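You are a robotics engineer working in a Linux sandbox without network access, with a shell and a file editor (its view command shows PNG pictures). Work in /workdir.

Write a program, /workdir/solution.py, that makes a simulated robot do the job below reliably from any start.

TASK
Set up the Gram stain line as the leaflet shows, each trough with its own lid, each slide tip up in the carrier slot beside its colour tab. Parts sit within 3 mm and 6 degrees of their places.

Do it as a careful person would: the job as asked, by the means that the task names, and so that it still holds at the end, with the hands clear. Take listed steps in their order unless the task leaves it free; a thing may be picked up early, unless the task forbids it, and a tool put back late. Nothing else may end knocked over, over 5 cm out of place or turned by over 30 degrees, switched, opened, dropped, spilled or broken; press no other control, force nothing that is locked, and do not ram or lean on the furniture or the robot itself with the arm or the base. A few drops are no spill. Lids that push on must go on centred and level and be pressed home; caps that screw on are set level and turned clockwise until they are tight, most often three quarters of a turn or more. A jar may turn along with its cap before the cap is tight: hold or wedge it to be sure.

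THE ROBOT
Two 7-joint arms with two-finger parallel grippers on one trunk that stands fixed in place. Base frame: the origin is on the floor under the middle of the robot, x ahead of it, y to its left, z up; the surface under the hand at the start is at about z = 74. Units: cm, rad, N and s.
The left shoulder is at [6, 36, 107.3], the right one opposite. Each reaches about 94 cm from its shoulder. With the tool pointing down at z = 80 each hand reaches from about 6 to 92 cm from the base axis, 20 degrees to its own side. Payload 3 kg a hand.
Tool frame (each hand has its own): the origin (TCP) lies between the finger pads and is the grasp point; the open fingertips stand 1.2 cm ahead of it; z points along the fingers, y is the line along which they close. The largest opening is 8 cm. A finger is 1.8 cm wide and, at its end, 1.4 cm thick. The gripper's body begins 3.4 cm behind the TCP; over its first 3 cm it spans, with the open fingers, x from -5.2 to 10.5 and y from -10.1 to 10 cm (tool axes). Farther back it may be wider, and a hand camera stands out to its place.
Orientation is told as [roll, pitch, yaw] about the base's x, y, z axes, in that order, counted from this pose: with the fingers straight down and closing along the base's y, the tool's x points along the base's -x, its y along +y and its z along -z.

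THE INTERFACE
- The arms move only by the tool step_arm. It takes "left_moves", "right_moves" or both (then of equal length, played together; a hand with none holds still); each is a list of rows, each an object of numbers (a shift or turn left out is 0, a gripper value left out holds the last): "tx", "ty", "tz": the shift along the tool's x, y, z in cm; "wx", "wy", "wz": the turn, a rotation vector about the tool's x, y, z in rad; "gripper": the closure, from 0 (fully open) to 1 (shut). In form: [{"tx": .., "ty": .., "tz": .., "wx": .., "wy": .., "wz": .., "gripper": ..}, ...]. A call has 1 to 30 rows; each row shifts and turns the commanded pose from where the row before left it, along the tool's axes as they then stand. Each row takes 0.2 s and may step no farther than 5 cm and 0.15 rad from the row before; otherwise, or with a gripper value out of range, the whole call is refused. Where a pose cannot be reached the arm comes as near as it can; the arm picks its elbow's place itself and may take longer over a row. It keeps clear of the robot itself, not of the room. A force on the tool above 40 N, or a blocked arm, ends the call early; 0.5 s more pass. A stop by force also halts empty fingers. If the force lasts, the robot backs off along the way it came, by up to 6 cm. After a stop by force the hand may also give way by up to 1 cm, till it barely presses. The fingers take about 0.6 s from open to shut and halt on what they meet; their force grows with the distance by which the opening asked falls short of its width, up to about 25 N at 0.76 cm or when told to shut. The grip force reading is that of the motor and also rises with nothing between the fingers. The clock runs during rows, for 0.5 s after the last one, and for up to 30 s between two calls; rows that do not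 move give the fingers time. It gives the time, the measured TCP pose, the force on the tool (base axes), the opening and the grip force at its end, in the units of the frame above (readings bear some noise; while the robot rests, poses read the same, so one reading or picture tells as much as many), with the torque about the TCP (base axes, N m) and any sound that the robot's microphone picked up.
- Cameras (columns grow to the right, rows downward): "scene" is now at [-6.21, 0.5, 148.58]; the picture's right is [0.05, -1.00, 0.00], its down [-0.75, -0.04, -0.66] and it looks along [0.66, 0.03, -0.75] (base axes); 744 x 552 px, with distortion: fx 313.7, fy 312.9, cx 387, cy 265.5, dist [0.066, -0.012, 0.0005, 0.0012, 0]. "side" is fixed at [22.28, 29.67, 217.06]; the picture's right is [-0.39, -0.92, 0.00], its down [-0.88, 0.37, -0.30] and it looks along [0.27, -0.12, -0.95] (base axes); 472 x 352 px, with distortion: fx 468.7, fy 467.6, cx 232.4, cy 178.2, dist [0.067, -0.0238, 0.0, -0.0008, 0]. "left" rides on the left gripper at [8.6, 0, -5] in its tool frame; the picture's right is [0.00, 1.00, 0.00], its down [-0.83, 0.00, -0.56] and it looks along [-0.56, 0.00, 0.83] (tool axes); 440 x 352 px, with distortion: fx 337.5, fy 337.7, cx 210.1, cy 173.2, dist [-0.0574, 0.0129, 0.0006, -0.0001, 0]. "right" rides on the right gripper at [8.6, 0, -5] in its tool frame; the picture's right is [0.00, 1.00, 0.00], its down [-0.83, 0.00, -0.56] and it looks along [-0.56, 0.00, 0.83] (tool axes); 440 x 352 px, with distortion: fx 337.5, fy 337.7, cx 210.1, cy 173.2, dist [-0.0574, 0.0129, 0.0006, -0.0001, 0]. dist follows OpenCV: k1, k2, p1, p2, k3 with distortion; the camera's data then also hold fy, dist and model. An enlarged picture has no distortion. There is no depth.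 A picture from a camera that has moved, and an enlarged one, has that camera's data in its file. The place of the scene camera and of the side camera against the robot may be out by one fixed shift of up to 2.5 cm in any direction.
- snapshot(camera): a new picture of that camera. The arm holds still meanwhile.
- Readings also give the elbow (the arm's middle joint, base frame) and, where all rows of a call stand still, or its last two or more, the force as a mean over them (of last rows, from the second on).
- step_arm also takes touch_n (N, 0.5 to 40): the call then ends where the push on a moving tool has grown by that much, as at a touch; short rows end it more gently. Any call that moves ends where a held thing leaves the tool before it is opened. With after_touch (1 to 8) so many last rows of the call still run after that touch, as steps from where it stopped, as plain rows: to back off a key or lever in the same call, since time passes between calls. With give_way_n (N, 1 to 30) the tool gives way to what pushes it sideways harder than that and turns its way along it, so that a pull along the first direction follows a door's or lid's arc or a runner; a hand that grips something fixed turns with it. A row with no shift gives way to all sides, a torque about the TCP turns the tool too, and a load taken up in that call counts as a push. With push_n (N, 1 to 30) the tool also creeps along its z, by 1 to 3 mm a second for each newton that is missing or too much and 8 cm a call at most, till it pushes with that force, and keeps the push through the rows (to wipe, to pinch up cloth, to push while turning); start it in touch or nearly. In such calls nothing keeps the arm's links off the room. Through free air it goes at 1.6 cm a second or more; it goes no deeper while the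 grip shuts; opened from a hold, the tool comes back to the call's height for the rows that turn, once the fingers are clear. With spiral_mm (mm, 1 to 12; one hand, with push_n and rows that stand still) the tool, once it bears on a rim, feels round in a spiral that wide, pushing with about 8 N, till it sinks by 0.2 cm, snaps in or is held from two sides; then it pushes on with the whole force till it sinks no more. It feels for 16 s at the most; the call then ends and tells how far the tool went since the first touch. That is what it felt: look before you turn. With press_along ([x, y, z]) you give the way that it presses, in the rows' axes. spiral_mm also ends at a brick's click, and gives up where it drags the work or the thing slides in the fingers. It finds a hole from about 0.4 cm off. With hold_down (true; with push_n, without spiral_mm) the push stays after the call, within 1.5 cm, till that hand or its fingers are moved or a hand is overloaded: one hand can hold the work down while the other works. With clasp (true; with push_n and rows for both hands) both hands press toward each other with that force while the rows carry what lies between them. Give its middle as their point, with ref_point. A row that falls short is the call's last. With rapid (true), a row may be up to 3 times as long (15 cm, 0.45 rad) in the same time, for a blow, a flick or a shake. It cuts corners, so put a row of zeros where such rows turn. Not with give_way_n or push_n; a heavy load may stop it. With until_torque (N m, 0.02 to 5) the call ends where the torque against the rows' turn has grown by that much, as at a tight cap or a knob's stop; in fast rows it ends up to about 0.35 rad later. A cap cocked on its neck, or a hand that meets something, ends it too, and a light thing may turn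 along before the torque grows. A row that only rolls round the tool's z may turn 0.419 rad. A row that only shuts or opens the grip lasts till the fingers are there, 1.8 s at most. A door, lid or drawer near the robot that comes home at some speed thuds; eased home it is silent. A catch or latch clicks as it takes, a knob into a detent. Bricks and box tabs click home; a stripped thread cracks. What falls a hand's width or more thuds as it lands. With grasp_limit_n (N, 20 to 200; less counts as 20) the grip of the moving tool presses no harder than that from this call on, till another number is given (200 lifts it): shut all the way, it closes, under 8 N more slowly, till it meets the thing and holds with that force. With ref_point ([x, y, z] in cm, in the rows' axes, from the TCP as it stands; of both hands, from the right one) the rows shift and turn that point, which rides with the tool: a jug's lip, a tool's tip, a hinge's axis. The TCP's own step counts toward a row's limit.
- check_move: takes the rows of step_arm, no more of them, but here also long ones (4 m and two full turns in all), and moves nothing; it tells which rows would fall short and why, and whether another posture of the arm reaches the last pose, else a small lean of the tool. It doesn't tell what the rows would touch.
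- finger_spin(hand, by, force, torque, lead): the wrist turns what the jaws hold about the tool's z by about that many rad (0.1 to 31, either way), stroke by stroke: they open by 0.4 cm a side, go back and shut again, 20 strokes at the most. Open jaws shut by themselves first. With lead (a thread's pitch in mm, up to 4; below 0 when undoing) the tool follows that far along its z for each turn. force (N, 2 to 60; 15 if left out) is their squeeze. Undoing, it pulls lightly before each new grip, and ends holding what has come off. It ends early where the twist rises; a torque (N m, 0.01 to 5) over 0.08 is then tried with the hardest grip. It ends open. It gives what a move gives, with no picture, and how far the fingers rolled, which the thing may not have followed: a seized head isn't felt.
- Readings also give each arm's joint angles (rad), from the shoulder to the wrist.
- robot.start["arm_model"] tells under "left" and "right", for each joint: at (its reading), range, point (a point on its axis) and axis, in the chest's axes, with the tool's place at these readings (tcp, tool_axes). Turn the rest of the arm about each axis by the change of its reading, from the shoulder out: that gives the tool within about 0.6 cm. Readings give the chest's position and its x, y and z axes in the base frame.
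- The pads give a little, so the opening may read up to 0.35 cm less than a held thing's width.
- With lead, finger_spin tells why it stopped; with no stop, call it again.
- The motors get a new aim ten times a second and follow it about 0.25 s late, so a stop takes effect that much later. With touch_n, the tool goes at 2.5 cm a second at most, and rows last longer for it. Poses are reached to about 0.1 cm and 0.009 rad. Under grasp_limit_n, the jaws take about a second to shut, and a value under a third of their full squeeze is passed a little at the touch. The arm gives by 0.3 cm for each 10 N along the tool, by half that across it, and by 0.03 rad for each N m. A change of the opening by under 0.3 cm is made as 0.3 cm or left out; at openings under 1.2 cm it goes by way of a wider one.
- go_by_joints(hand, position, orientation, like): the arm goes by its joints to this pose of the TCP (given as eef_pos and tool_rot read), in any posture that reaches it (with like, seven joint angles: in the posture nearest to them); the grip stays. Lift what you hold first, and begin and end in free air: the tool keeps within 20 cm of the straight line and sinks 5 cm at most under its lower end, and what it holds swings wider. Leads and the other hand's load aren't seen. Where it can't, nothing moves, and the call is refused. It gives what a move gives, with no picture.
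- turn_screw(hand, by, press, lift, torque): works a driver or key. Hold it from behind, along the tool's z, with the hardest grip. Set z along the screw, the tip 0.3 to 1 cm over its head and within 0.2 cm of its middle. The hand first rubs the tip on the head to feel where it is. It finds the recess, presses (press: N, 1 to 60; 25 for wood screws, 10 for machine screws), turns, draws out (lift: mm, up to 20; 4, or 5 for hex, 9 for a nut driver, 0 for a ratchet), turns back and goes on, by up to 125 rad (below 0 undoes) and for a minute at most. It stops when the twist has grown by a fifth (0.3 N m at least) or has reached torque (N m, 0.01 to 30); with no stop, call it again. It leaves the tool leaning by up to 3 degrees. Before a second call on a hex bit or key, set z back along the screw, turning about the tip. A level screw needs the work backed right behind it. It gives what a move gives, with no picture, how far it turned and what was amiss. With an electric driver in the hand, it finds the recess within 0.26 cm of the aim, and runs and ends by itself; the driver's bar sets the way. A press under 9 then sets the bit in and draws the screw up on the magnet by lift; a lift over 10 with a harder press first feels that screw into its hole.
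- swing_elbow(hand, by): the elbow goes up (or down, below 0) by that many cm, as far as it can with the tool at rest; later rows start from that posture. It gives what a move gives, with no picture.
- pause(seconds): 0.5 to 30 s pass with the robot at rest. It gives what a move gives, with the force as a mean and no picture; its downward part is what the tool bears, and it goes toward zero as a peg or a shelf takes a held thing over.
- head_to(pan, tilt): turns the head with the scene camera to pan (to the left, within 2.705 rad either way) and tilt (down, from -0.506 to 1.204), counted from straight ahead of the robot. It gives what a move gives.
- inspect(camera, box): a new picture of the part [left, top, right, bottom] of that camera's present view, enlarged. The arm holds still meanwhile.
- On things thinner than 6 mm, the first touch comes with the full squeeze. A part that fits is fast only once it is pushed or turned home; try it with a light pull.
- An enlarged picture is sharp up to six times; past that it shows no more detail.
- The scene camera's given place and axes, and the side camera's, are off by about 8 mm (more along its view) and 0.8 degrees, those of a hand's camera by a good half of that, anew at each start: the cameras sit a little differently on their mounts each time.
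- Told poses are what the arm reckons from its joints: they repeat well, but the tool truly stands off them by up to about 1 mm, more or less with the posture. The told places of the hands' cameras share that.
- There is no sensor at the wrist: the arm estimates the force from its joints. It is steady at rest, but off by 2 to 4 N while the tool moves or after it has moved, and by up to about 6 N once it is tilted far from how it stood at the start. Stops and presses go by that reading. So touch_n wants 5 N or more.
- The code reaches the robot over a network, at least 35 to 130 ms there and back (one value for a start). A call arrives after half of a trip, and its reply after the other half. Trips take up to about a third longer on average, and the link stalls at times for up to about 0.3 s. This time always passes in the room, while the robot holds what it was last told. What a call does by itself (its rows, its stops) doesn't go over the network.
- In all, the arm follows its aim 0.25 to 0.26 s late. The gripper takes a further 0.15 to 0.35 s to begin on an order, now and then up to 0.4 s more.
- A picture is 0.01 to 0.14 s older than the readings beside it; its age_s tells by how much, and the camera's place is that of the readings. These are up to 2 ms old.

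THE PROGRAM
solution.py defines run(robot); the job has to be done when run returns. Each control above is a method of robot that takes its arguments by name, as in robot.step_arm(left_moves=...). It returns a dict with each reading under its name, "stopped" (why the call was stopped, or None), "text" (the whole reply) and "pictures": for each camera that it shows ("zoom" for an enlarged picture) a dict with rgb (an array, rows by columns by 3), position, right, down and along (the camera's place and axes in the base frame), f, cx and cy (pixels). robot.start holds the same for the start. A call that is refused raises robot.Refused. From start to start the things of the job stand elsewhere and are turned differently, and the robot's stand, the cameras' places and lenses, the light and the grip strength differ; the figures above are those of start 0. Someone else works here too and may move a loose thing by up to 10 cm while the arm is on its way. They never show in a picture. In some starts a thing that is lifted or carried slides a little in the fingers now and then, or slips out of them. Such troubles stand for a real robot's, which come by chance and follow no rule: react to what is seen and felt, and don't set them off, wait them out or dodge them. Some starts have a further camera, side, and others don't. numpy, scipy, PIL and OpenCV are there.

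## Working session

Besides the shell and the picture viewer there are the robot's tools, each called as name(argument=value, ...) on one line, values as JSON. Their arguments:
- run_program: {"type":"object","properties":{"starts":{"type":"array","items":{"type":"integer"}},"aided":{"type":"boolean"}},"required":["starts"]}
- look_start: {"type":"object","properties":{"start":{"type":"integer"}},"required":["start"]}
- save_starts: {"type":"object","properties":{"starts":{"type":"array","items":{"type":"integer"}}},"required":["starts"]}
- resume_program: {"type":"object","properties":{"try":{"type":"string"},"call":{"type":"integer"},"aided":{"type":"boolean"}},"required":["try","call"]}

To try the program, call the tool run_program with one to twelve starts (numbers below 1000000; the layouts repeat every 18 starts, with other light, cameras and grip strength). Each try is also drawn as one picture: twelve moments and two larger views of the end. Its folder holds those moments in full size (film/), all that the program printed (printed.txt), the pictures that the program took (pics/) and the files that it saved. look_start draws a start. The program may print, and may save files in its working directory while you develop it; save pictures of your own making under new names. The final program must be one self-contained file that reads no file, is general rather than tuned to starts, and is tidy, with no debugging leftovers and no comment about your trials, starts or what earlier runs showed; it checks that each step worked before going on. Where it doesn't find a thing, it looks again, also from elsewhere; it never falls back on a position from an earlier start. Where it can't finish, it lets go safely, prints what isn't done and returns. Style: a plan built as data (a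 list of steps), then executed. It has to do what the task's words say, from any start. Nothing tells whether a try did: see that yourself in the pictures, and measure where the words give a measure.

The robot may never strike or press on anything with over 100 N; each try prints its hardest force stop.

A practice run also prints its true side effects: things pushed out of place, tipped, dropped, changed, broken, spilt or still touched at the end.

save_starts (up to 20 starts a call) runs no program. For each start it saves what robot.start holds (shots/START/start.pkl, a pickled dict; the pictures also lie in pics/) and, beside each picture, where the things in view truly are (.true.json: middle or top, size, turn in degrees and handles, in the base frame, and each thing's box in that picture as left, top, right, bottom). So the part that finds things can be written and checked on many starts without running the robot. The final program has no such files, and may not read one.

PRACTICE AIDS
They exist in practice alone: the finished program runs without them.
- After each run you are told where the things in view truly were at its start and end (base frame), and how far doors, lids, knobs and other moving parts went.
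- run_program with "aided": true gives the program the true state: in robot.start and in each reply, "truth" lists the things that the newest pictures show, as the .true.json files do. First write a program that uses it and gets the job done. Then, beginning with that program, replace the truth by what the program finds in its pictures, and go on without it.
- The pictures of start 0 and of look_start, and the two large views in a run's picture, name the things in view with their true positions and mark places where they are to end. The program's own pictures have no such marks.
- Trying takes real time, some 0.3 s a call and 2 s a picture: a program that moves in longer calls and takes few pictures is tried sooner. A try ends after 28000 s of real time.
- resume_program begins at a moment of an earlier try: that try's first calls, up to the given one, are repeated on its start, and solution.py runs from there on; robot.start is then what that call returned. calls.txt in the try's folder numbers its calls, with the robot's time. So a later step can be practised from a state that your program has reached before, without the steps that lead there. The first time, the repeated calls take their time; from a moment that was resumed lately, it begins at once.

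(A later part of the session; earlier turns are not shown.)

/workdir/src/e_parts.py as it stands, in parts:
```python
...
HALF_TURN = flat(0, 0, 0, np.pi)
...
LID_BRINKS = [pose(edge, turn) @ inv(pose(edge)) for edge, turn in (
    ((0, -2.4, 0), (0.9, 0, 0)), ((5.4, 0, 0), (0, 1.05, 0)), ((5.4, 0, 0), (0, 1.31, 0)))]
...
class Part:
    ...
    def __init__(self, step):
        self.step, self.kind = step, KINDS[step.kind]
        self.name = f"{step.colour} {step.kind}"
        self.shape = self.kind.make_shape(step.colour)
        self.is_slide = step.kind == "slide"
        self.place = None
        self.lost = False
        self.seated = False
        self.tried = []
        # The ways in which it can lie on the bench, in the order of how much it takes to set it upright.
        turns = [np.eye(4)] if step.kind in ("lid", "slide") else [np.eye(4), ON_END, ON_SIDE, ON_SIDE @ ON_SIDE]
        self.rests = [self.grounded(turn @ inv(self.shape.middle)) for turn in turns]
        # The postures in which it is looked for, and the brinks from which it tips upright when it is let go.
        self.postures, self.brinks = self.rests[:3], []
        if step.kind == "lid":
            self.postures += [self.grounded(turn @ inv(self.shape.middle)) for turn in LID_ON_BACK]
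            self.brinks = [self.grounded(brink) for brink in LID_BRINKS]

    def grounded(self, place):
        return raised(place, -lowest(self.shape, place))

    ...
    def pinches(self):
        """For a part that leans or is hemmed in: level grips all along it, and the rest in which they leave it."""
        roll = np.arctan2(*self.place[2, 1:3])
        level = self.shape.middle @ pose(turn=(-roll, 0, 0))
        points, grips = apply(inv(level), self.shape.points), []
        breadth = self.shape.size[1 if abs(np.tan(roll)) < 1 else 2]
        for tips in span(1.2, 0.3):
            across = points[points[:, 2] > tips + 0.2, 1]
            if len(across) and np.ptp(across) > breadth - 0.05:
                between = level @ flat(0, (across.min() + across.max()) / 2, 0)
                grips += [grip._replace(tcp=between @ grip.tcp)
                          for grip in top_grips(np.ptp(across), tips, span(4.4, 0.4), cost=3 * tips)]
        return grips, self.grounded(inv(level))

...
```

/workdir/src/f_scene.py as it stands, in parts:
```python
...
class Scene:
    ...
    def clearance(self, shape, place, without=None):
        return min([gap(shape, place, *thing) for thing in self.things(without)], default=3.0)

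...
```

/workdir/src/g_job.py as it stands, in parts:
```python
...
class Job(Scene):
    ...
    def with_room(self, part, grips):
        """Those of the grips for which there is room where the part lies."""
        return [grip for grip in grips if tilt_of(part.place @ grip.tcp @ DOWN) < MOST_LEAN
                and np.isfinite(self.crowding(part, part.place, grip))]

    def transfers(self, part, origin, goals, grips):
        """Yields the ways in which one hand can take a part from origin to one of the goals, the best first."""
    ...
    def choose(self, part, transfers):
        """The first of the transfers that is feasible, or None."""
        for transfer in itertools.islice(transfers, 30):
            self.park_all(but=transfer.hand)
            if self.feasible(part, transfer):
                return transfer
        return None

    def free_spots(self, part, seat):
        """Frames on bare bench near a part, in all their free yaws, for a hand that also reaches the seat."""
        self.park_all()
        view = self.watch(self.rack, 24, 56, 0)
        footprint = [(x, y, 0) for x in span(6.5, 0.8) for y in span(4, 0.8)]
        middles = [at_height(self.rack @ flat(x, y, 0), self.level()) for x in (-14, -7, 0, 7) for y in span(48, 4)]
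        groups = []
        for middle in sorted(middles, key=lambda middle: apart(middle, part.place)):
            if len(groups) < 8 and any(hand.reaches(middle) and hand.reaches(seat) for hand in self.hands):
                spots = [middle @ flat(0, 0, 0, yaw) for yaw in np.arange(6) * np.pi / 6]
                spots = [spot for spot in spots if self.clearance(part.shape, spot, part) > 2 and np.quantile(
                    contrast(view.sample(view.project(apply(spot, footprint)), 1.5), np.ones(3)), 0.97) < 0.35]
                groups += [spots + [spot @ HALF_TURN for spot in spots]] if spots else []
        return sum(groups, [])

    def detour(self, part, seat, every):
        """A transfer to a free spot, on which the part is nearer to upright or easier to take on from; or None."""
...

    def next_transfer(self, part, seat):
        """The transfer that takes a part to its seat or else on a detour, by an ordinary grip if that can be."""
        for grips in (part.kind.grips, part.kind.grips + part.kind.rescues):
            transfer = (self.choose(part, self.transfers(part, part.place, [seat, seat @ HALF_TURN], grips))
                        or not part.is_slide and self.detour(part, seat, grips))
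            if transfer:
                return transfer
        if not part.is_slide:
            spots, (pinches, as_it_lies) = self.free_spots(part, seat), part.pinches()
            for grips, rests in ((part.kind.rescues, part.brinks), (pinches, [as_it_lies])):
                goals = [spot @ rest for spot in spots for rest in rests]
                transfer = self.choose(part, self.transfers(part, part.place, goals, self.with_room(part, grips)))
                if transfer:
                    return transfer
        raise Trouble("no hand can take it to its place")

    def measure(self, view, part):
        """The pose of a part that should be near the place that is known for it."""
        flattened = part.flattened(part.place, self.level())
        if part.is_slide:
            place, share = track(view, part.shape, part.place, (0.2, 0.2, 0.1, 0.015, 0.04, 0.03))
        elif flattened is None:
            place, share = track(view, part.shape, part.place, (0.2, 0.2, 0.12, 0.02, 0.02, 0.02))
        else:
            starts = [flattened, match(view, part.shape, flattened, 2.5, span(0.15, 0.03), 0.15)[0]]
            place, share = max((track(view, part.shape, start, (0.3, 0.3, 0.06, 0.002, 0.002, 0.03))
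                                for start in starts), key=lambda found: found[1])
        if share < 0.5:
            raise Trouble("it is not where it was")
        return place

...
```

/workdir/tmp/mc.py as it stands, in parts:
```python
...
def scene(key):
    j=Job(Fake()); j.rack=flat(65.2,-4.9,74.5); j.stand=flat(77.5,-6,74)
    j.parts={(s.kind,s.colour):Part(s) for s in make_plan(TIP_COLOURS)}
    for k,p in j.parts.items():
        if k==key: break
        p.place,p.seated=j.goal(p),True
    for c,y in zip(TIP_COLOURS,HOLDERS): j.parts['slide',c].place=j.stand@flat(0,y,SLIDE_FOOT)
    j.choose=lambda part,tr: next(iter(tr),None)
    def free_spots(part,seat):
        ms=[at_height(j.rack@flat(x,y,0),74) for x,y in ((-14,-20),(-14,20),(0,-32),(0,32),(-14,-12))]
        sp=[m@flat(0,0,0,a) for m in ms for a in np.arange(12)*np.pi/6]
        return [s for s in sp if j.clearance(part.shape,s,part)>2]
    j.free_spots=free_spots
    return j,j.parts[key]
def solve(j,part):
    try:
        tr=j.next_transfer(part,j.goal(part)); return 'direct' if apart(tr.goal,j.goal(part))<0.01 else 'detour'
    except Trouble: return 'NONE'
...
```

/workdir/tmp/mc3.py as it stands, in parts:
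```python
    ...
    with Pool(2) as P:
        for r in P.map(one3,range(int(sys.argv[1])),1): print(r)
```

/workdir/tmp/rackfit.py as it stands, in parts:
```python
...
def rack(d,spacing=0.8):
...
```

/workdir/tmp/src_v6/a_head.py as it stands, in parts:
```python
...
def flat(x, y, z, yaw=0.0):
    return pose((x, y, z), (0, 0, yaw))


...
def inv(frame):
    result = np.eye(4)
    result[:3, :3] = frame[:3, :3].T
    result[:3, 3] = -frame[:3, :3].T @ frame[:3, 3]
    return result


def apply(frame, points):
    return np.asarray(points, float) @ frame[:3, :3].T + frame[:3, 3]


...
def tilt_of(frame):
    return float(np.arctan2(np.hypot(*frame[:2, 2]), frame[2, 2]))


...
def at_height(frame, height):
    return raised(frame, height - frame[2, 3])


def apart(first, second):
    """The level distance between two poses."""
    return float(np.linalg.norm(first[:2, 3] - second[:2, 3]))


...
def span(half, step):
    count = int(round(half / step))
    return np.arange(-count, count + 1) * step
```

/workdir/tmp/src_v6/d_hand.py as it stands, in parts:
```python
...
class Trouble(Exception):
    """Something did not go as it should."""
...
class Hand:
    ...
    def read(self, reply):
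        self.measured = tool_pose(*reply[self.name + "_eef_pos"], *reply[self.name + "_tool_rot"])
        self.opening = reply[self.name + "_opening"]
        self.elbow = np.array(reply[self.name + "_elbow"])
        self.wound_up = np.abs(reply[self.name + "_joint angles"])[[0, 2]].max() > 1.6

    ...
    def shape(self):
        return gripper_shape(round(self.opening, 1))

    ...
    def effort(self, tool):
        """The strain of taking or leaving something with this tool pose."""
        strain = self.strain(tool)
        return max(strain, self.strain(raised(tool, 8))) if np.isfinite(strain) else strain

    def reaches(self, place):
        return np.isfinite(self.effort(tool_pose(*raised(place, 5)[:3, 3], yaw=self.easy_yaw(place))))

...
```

```bash
cd /workdir && python - <<'EOF'
p='src/e_parts.py'; s=open(p).read()
s=s.replace('''        breadth = self.shape.size[1 if abs(np.tan(roll)) < 1 else 2]
''','''        slant, breadth = max(zip(np.abs([np.cos(roll), np.sin(roll)]), self.shape.size[1:]))
''')
s=s.replace("np.ptp(across) > breadth - 0.05:","np.ptp(across) > slant * breadth - 0.05:")
s=s.replace("        return grips, self.grounded(inv(level))","        return sorted(grips, key=lambda grip: grip.cost), self.grounded(inv(level))")
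open(p,'w').write(s)
p='src/g_job.py'; s=open(p).read()
a=s.index("    def next_transfer(self"); b=s.index("    def measure(self")
s=s[:a]+'''    def tippings(self, part, origin, spots):
        """Yields the transfers after which an overturned part tips upright onto one of the spots."""
        return self.transfers(part, origin, [spot @ brink for spot in spots for brink in part.brinks], part.kind.rescues)

    def rescue(self, part, seat):
        """A transfer that tips an overturned lid upright, or that moves a part as it lies to a better spot; or None."""
        spots, (pinches, as_it_lies) = self.free_spots(part, seat), part.pinches()
        if part.brinks and tilt_of(part.place) > 1:
            transfer = self.choose(part, self.tippings(part, part.place, spots))
            if transfer:
                return transfer
            posture = min(part.postures, key=lambda posture: tilt_of(posture @ inv(as_it_lies)))

            def hardship(spot):
                for hand, grip, goal in self.tippings(part, spot @ posture, [s for s in spots if apart(s, spot) < 1]):
                    return hand.effort(spot @ posture @ grip.tcp) + hand.effort(goal @ grip.tcp)
                return np.inf

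            spots = sorted(spots, key=hardship)[:6]
        goals = [spot @ as_it_lies for spot in spots]
        return self.choose(part, self.transfers(part, part.place, goals, self.with_room(part, pinches)[:400]))

    def next_transfer(self, part, seat):
        """The transfer that takes a part to its seat or else on a detour, by an ordinary grip if that can be."""
        for grips in (part.kind.grips, part.kind.grips + part.kind.rescues):
            transfer = (self.choose(part, self.transfers(part, part.place, [seat, seat @ HALF_TURN], grips))
                        or not part.is_slide and self.detour(part, seat, grips))
            if transfer:
                return transfer
        transfer = not part.is_slide and self.rescue(part, seat)
        if not transfer:
            raise Trouble("no hand can take it to its place")
        return transfer

'''+s[b:]
open(p,'w').write(s)
p='tmp/mc.py'; s=open(p).read()
a=s.index("    def free_spots"); b=s.index("    j.free_spots=")
s=s[:a]+'''    def free_spots(part,seat):
        middles=[at_height(j.rack@flat(x,y,0),74) for x in (-14,-7,0,7) for y in span(48,4)]; groups=[]
        for m in sorted(middles,key=lambda m:apart(m,part.place)):
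            if len(groups)<8 and any(h.reaches(m) and h.reaches(seat) for h in j.hands):
                sp=[m@flat(0,0,0,a) for a in np.arange(6)*np.pi/6]
                sp=[s for s in sp if j.clearance(part.shape,s,part)>2 and apply(inv(j.rack)@s,[(x,y,0) for x in (-6.5,6.5) for y in (-4,4)])[:,0].min()>-20.5]
                groups+=[sp+[s@HALF_TURN for s in sp]] if sp else []
        return sum(groups,[])
'''+s[b:]
open(p,'w').write(s)
EOF
sed -i 's/        for r in P.map(one3/        for r in P.imap(one3/; s/print(r)$/print(r,flush=True)/' tmp/mc3.py
export OMP_NUM_THREADS=1 OPENBLAS_NUM_THREADS=1; time timeout 560 ./py tmp/mc3.py 30
```

```text
0 dx5 n3 [  4. -32.] yaw 129 gap 4.5: | r w3.9 lean 0.00>0.00 tilt 137 | r w3.9 lean 0.00>0.00 tilt 137 | r w3.9 lean 0.00>0.00 tilt 137 (104s)
1 dx-5 n3 [-13.  29.] yaw -68 gap 5.6: | l w3.9 lean 0.00>0.00 tilt 137 | l w3.9 lean 0.00>0.00 tilt 137 | l w3.9 lean 0.00>0.00 tilt 137 (94s)
2 dx5 n1 [  4. -26.] yaw 36 gap 0.5: | r w4.8 lean 0.00>0.00 tilt 180 | r w4.8 lean 0.79>1.05 tilt 75 (65s)
3 dx5 n2 [ 2. 29.] yaw -78 gap 5.1: | l w3.9 lean 0.00>0.00 tilt 137 | l w3.6 lean 0.82>0.67 tilt 52 (39s)
4 dx0 n2 [  7. -27.] yaw 39 gap 2.3: | r w3.9 lean 0.00>0.00 tilt 137 | r w3.6 lean 0.82>0.67 tilt 52 (50s)
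5 dx0 n1 [ -6. -29.] yaw -162 gap 3.4: | r w4.8 lean 0.79>1.05 tilt 75 (2s)
6 dx-5 n1 [-15.  22.] yaw -177 gap 2.3: | l w4.8 lean 0.00>0.00 tilt 180 | l w4.8 lean 0.79>1.05 tilt 75 (47s)
7 dx5 n3 [-16.  21.] yaw 107 gap 4.4: | l w3.9 lean 0.00>0.00 tilt 137 | l w3.9 lean 0.00>0.00 tilt 137 | l w3.9 lean 0.00>0.00 tilt 137 (119s)
8 dx0 n1 [-10. -16.] yaw -113 gap 0.3: | r w4.8 lean 0.10>0.10 tilt 180 | r w4.8 lean 0.79>1.05 tilt 75 (55s)
9 dx-5 n1 [ -4. -28.] yaw -178 gap 3.5: | r w4.8 lean 0.79>1.05 tilt 75 (3s)
10 dx0 n3 [ 4. 28.] yaw -128 gap 4.5: | l w3.9 lean 0.00>0.00 tilt 137 | l w3.9 lean 0.00>0.00 tilt 137 | l w3.9 lean 0.00>0.00 tilt 137 (153s)
11 dx-25 n1 [ -2. -30.] yaw -127 gap 2.6: | r w4.8 lean 0.00>0.00 tilt 180 | r w4.8 lean 0.79>1.05 tilt 75 (46s)
12 dx0 n3 [-11. -21.] yaw -54 gap 1.6: | r w3.9 lean 0.00>0.00 tilt 137 | r w3.9 lean 0.00>0.00 tilt 137 | r w3.9 lean 0.00>0.00 tilt 137 (111s)
real	9m20.022s
user	0m1.279s
sys	0m0.214s
```

```bash
cd /workdir && pkill -f mc3.py; python - <<'EOF'
p='src/e_parts.py'; s=open(p).read()
s=s.replace("[self.grounded(brink) for brink in LID_BRINKS]","[self.grounded(brink @ side) for brink in LID_BRINKS for side in (np.eye(4), HALF_TURN)]")
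open(p,'w').write(s)
EOF
export OMP_NUM_THREADS=1 OPENBLAS_NUM_THREADS=1; time timeout 560 ./py tmp/mc3.py 24; pkill -f mc3.py
```

```text
0 dx5 n3 [  4. -32.] yaw 129 gap 4.5: | r w3.9 lean 0.00>0.00 tilt 137 | r w3.6 lean 0.82>0.67 tilt 52 (41s)
1 dx-5 n3 [-13.  29.] yaw -68 gap 5.6: | l w3.6 lean 0.82>0.67 tilt 52 (2s)
2 dx5 n1 [  4. -26.] yaw 36 gap 0.5: | r w4.8 lean 0.00>0.00 tilt 180 | r w4.8 lean 0.79>1.05 tilt 75 (75s)
3 dx5 n2 [ 2. 29.] yaw -78 gap 5.1: | l w3.9 lean 0.00>0.00 tilt 137 | l w3.6 lean 0.82>0.67 tilt 52 (41s)
4 dx0 n2 [  7. -27.] yaw 39 gap 2.3: | r w3.9 lean 0.00>0.00 tilt 137 | r w3.6 lean 0.82>0.67 tilt 52 (54s)
5 dx0 n1 [ -6. -29.] yaw -162 gap 3.4: | r w4.8 lean 0.79>1.05 tilt 75 (2s)
6 dx-5 n1 [-15.  22.] yaw -177 gap 2.3: | r w4.8 lean 0.79>1.05 tilt 75 (2s)
7 dx5 n3 [-16.  21.] yaw 107 gap 4.4: | l w3.6 lean 0.82>0.67 tilt 52 (1s)
8 dx0 n1 [-10. -16.] yaw -113 gap 0.3: | r w4.8 lean 0.10>0.10 tilt 180 | r w4.8 lean 0.79>1.05 tilt 75 (55s)
9 dx-5 n1 [ -4. -28.] yaw -178 gap 3.5: | r w4.8 lean 0.79>1.05 tilt 75 (4s)
10 dx0 n3 [ 4. 28.] yaw -128 gap 4.5: | l w3.9 lean 0.00>0.00 tilt 137 | l w3.6 lean 0.82>0.67 tilt 52 (52s)
11 dx-25 n1 [ -2. -30.] yaw -127 gap 2.6: | r w4.8 lean 0.00>0.00 tilt 180 | r w4.8 lean 0.79>1.05 tilt 75 (81s)
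12 dx0 n3 [-11. -21.] yaw -54 gap 1.6: | r w3.9 lean 0.00>0.00 tilt 137 | r w3.6 lean 0.82>0.67 tilt 52 (46s)
13 dx5 n3 [ -1. -32.] yaw 148 gap 5.3: | r w3.9 lean 0.00>0.00 tilt 137 | r w3.6 lean 0.82>0.67 tilt 52 (59s)
14 dx-25 n2 [  2. -28.] yaw 53 gap 0.6: | r w3.6 lean 0.82>0.67 tilt 52 (2s)
15 dx5 n3 [ -8. -29.] yaw 26 gap 4.0: | r w3.6 lean 0.82>0.67 tilt 52 (2s)
16 dx-5 n1 [-14. -10.] yaw 44 gap 1.3: | l w4.8 lean 0.79>1.05 tilt 75 (2s)
17 dx0 n3 [  4. -30.] yaw 24 gap 5.5: | r w3.9 lean 0.00>0.00 tilt 137 | r w3.6 lean 0.82>0.67 tilt 52 (61s)
18 dx5 n2 [ -9. -27.] yaw 169 gap 3.8: | r w3.9 lean 0.00>0.00 tilt 137 | r w3.6 lean 0.82>0.67 tilt 52 (46s)
19 dx-5 n3 [ -9. -28.] yaw -68 gap 3.7: | r w3.6 lean 0.82>0.67 tilt 52 (2s)
20 dx5 n1 [-13.   1.] yaw -33 gap 1.2: | r w4.8 lean 0.79>1.05 tilt 75 (3s)
21 dx-15 n3 [ -6. -25.] yaw 165 gap 0.3: | r w3.7 lean 0.00>0.00 tilt 137 | r w3.6 lean 0.82>0.67 tilt 52 (35s)
22 dx0 n1 [-14.  10.] yaw -15 gap 1.2: | r w4.8 lean 0.79>1.05 tilt 75 (2s)
23 dx-25 n2 [-13. -25.] yaw 55 gap 2.5: | r w3.6 lean 0.82>0.67 tilt 52 (1s)
real	6m6.073s
user	10m26.644s
sys	0m48.193s
```

```bash
cd /workdir && md5sum solution.py && ls && ls src tmp | head -100 && cat build.sh && diff -r tmp/src_v6 src
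```

```text
94b486cd4056e2f5fade07582a74a887  solution.py
__pycache__
build.sh
dev.py
devtail.py
lib0.py
meas.py
mont.py
ov.py
pics
pm.py
py
runs
shots
solution.py
src
start0
tmp
src:
a_head.py
b_shapes.py
c_vision.py
d_hand.py
e_parts.py
f_scene.py
g_job.py

tmp:
a1.py
a10.out
a10.py
a11.py
a12.py
a2.py
a3.py
a4.py
a5.py
a6.py
a7.py
a8.py
a9.py
bench.py
c1.py
c2.py
cal.pkl
calR.pkl
cases_009_start1.pkl
cases_009_start2.pkl
cases_010_start10.pkl
cases_010_start11.pkl
cases_010_start13.pkl
cases_010_start14.pkl
cases_010_start3.pkl
cases_010_start4.pkl
cases_010_start5.pkl
cases_010_start6.pkl
cases_010_start7.pkl
cases_010_start8.pkl
cases_010_start9.pkl
cmd.py
col.py
d2.py
d3.py
d4.py
db.py
dd.txt
dims.py
dims2.py
doubt.py
drift_012_start20.pkl
drift_012_start21.pkl
drift_012_start22.pkl
drift_012_start23.pkl
drift_012_start25.pkl
drift_012_start27.pkl
drift_012_start28.pkl
drift_012_start29.pkl
drift_012_start30.pkl
drift_012_start42.pkl
drift_012_start44.pkl
dumpdrift.py
dumpseat.py
dumpstate.py
dups.txt
e1.txt
e2.txt
ev.py
flip.py
h77.py
hang.py
idb.py
j007.pkl
lab.py
lab2.py
leaf.py
m0.png
m1.png
m2.png
mc.py
mc2.py
mc3.py
mkcases.py
only.py
p1.txt
p2.py
p2.txt
p9.py
plan.py
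prep_009_start1.pkl
prep_009_start2.pkl
prep_010_start10.pkl
prep_010_start11.pkl
prep_010_start13.pkl
prep_010_start14.pkl
prep_010_start3.pkl
prep_010_start4.pkl
prep_010_start5.pkl
prep_010_start6.pkl
#!/bin/bash
cd /workdir; cat src/*.py > solution.py; if [ "$1" != final ]; then cat devtail.py >> solution.py; fi; if [ "$1" = chaos ]; then sed -i "s/^CHAOS = 0/CHAOS = 1/" solution.py; fi; python -m py_compile solution.py && python -m pyflakes solution.py 2>/dev/null | head
diff -r tmp/src_v6/e_parts.py src/e_parts.py
4a5,8
> # An overturned lid lies on its knob, or on that and a long edge. One hand can turn it only as far as onto an edge.
> LID_ON_BACK = [pose(turn=(roll, 0, 0)) for roll in (np.pi, 2.39, -2.39)]
> LID_BRINKS = [pose(edge, turn) @ inv(pose(edge)) for edge, turn in (
>     ((0, -2.4, 0), (0.9, 0, 0)), ((5.4, 0, 0), (0, 1.05, 0)), ((5.4, 0, 0), (0, 1.31, 0)))]
39a44,49
> def knob_grips():
>     """Ways to take a lid by the ends of its knob, from one long side."""
>     return [Grip(side @ pose((0, y, 2.2), (np.pi / 2, 0, 0)) @ tool_pose(0, 0, 0, yaw=np.pi / 2), 3.6, 3 - y)
>             for y in (-0.6, -1.0, -1.25, -1.45) for side in (np.eye(4), HALF_TURN)]
> 
> 
44c54
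<                 box_grips(10.8, 4.8, 1.7, [np.eye(4)]), 0.7),
---
>                 box_grips(10.8, 4.8, 1.7, [np.eye(4)]) + knob_grips(), 0.7),
82,83c92,100
<         rests = [turn @ inv(self.shape.middle) for turn in turns]
<         self.rests = [raised(rest, -lowest(self.shape, rest)) for rest in rests]
---
>         self.rests = [self.grounded(turn @ inv(self.shape.middle)) for turn in turns]
>         # The postures in which it is looked for, and the brinks from which it tips upright when it is let go.
>         self.postures, self.brinks = self.rests[:3], []
>         if step.kind == "lid":
>             self.postures += [self.grounded(turn @ inv(self.shape.middle)) for turn in LID_ON_BACK]
>             self.brinks = [self.grounded(brink @ side) for brink in LID_BRINKS for side in (np.eye(4), HALF_TURN)]
> 
>     def grounded(self, place):
>         return raised(place, -lowest(self.shape, place))
119c136
<         breadth = self.shape.size[1 if abs(np.tan(roll)) < 1 else 2]
---
>         slant, breadth = max(zip(np.abs([np.cos(roll), np.sin(roll)]), self.shape.size[1:]))
122c139
<             if len(across) and np.ptp(across) > breadth - 0.05:
---
>             if len(across) and np.ptp(across) > slant * breadth - 0.05:
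126c143
<         return grips, raised(inv(level), -lowest(self.shape, inv(level)))
---
>         return sorted(grips, key=lambda grip: grip.cost), self.grounded(inv(level))
diff -r tmp/src_v6/f_scene.py src/f_scene.py
227c227
<         for rest in part.rests[:3] if not part.is_slide and max(merit for _, merit in finds) < 0.8 else ():
---
>         for rest in part.postures if not part.is_slide and max(merit for _, merit in finds) < 0.8 else ():
diff -r tmp/src_v6/g_job.py src/g_job.py
140a141,162
>     def tippings(self, part, origin, spots):
>         """Yields the transfers after which an overturned part tips upright onto one of the spots."""
>         return self.transfers(part, origin, [spot @ brink for spot in spots for brink in part.brinks], part.kind.rescues)
> 
>     def rescue(self, part, seat):
>         """A transfer that tips an overturned lid upright, or that moves a part as it lies to a better spot; or None."""
>         spots, (pinches, as_it_lies) = self.free_spots(part, seat), part.pinches()
>         if part.brinks and tilt_of(part.place) > 1:
>             transfer = self.choose(part, self.tippings(part, part.place, spots))
>             if transfer:
>                 return transfer
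>             posture = min(part.postures, key=lambda posture: tilt_of(posture @ inv(as_it_lies)))
> 
>             def hardship(spot):
>                 for hand, grip, goal in self.tippings(part, spot @ posture, [s for s in spots if apart(s, spot) < 1]):
>                     return hand.effort(spot @ posture @ grip.tcp) + hand.effort(goal @ grip.tcp)
>                 return np.inf
> 
>             spots = sorted(spots, key=hardship)[:6]
>         goals = [spot @ as_it_lies for spot in spots]
>         return self.choose(part, self.transfers(part, part.place, goals, self.with_room(part, pinches)[:400]))
> 
148,151c170
<         if not part.is_slide:
<             grips, rest = part.pinches()
<             goals = [spot @ rest for spot in self.free_spots(part, seat)]
<             transfer = self.choose(part, self.transfers(part, part.place, goals, self.with_room(part, grips)))
---
>         transfer = not part.is_slide and self.rescue(part, seat)
```

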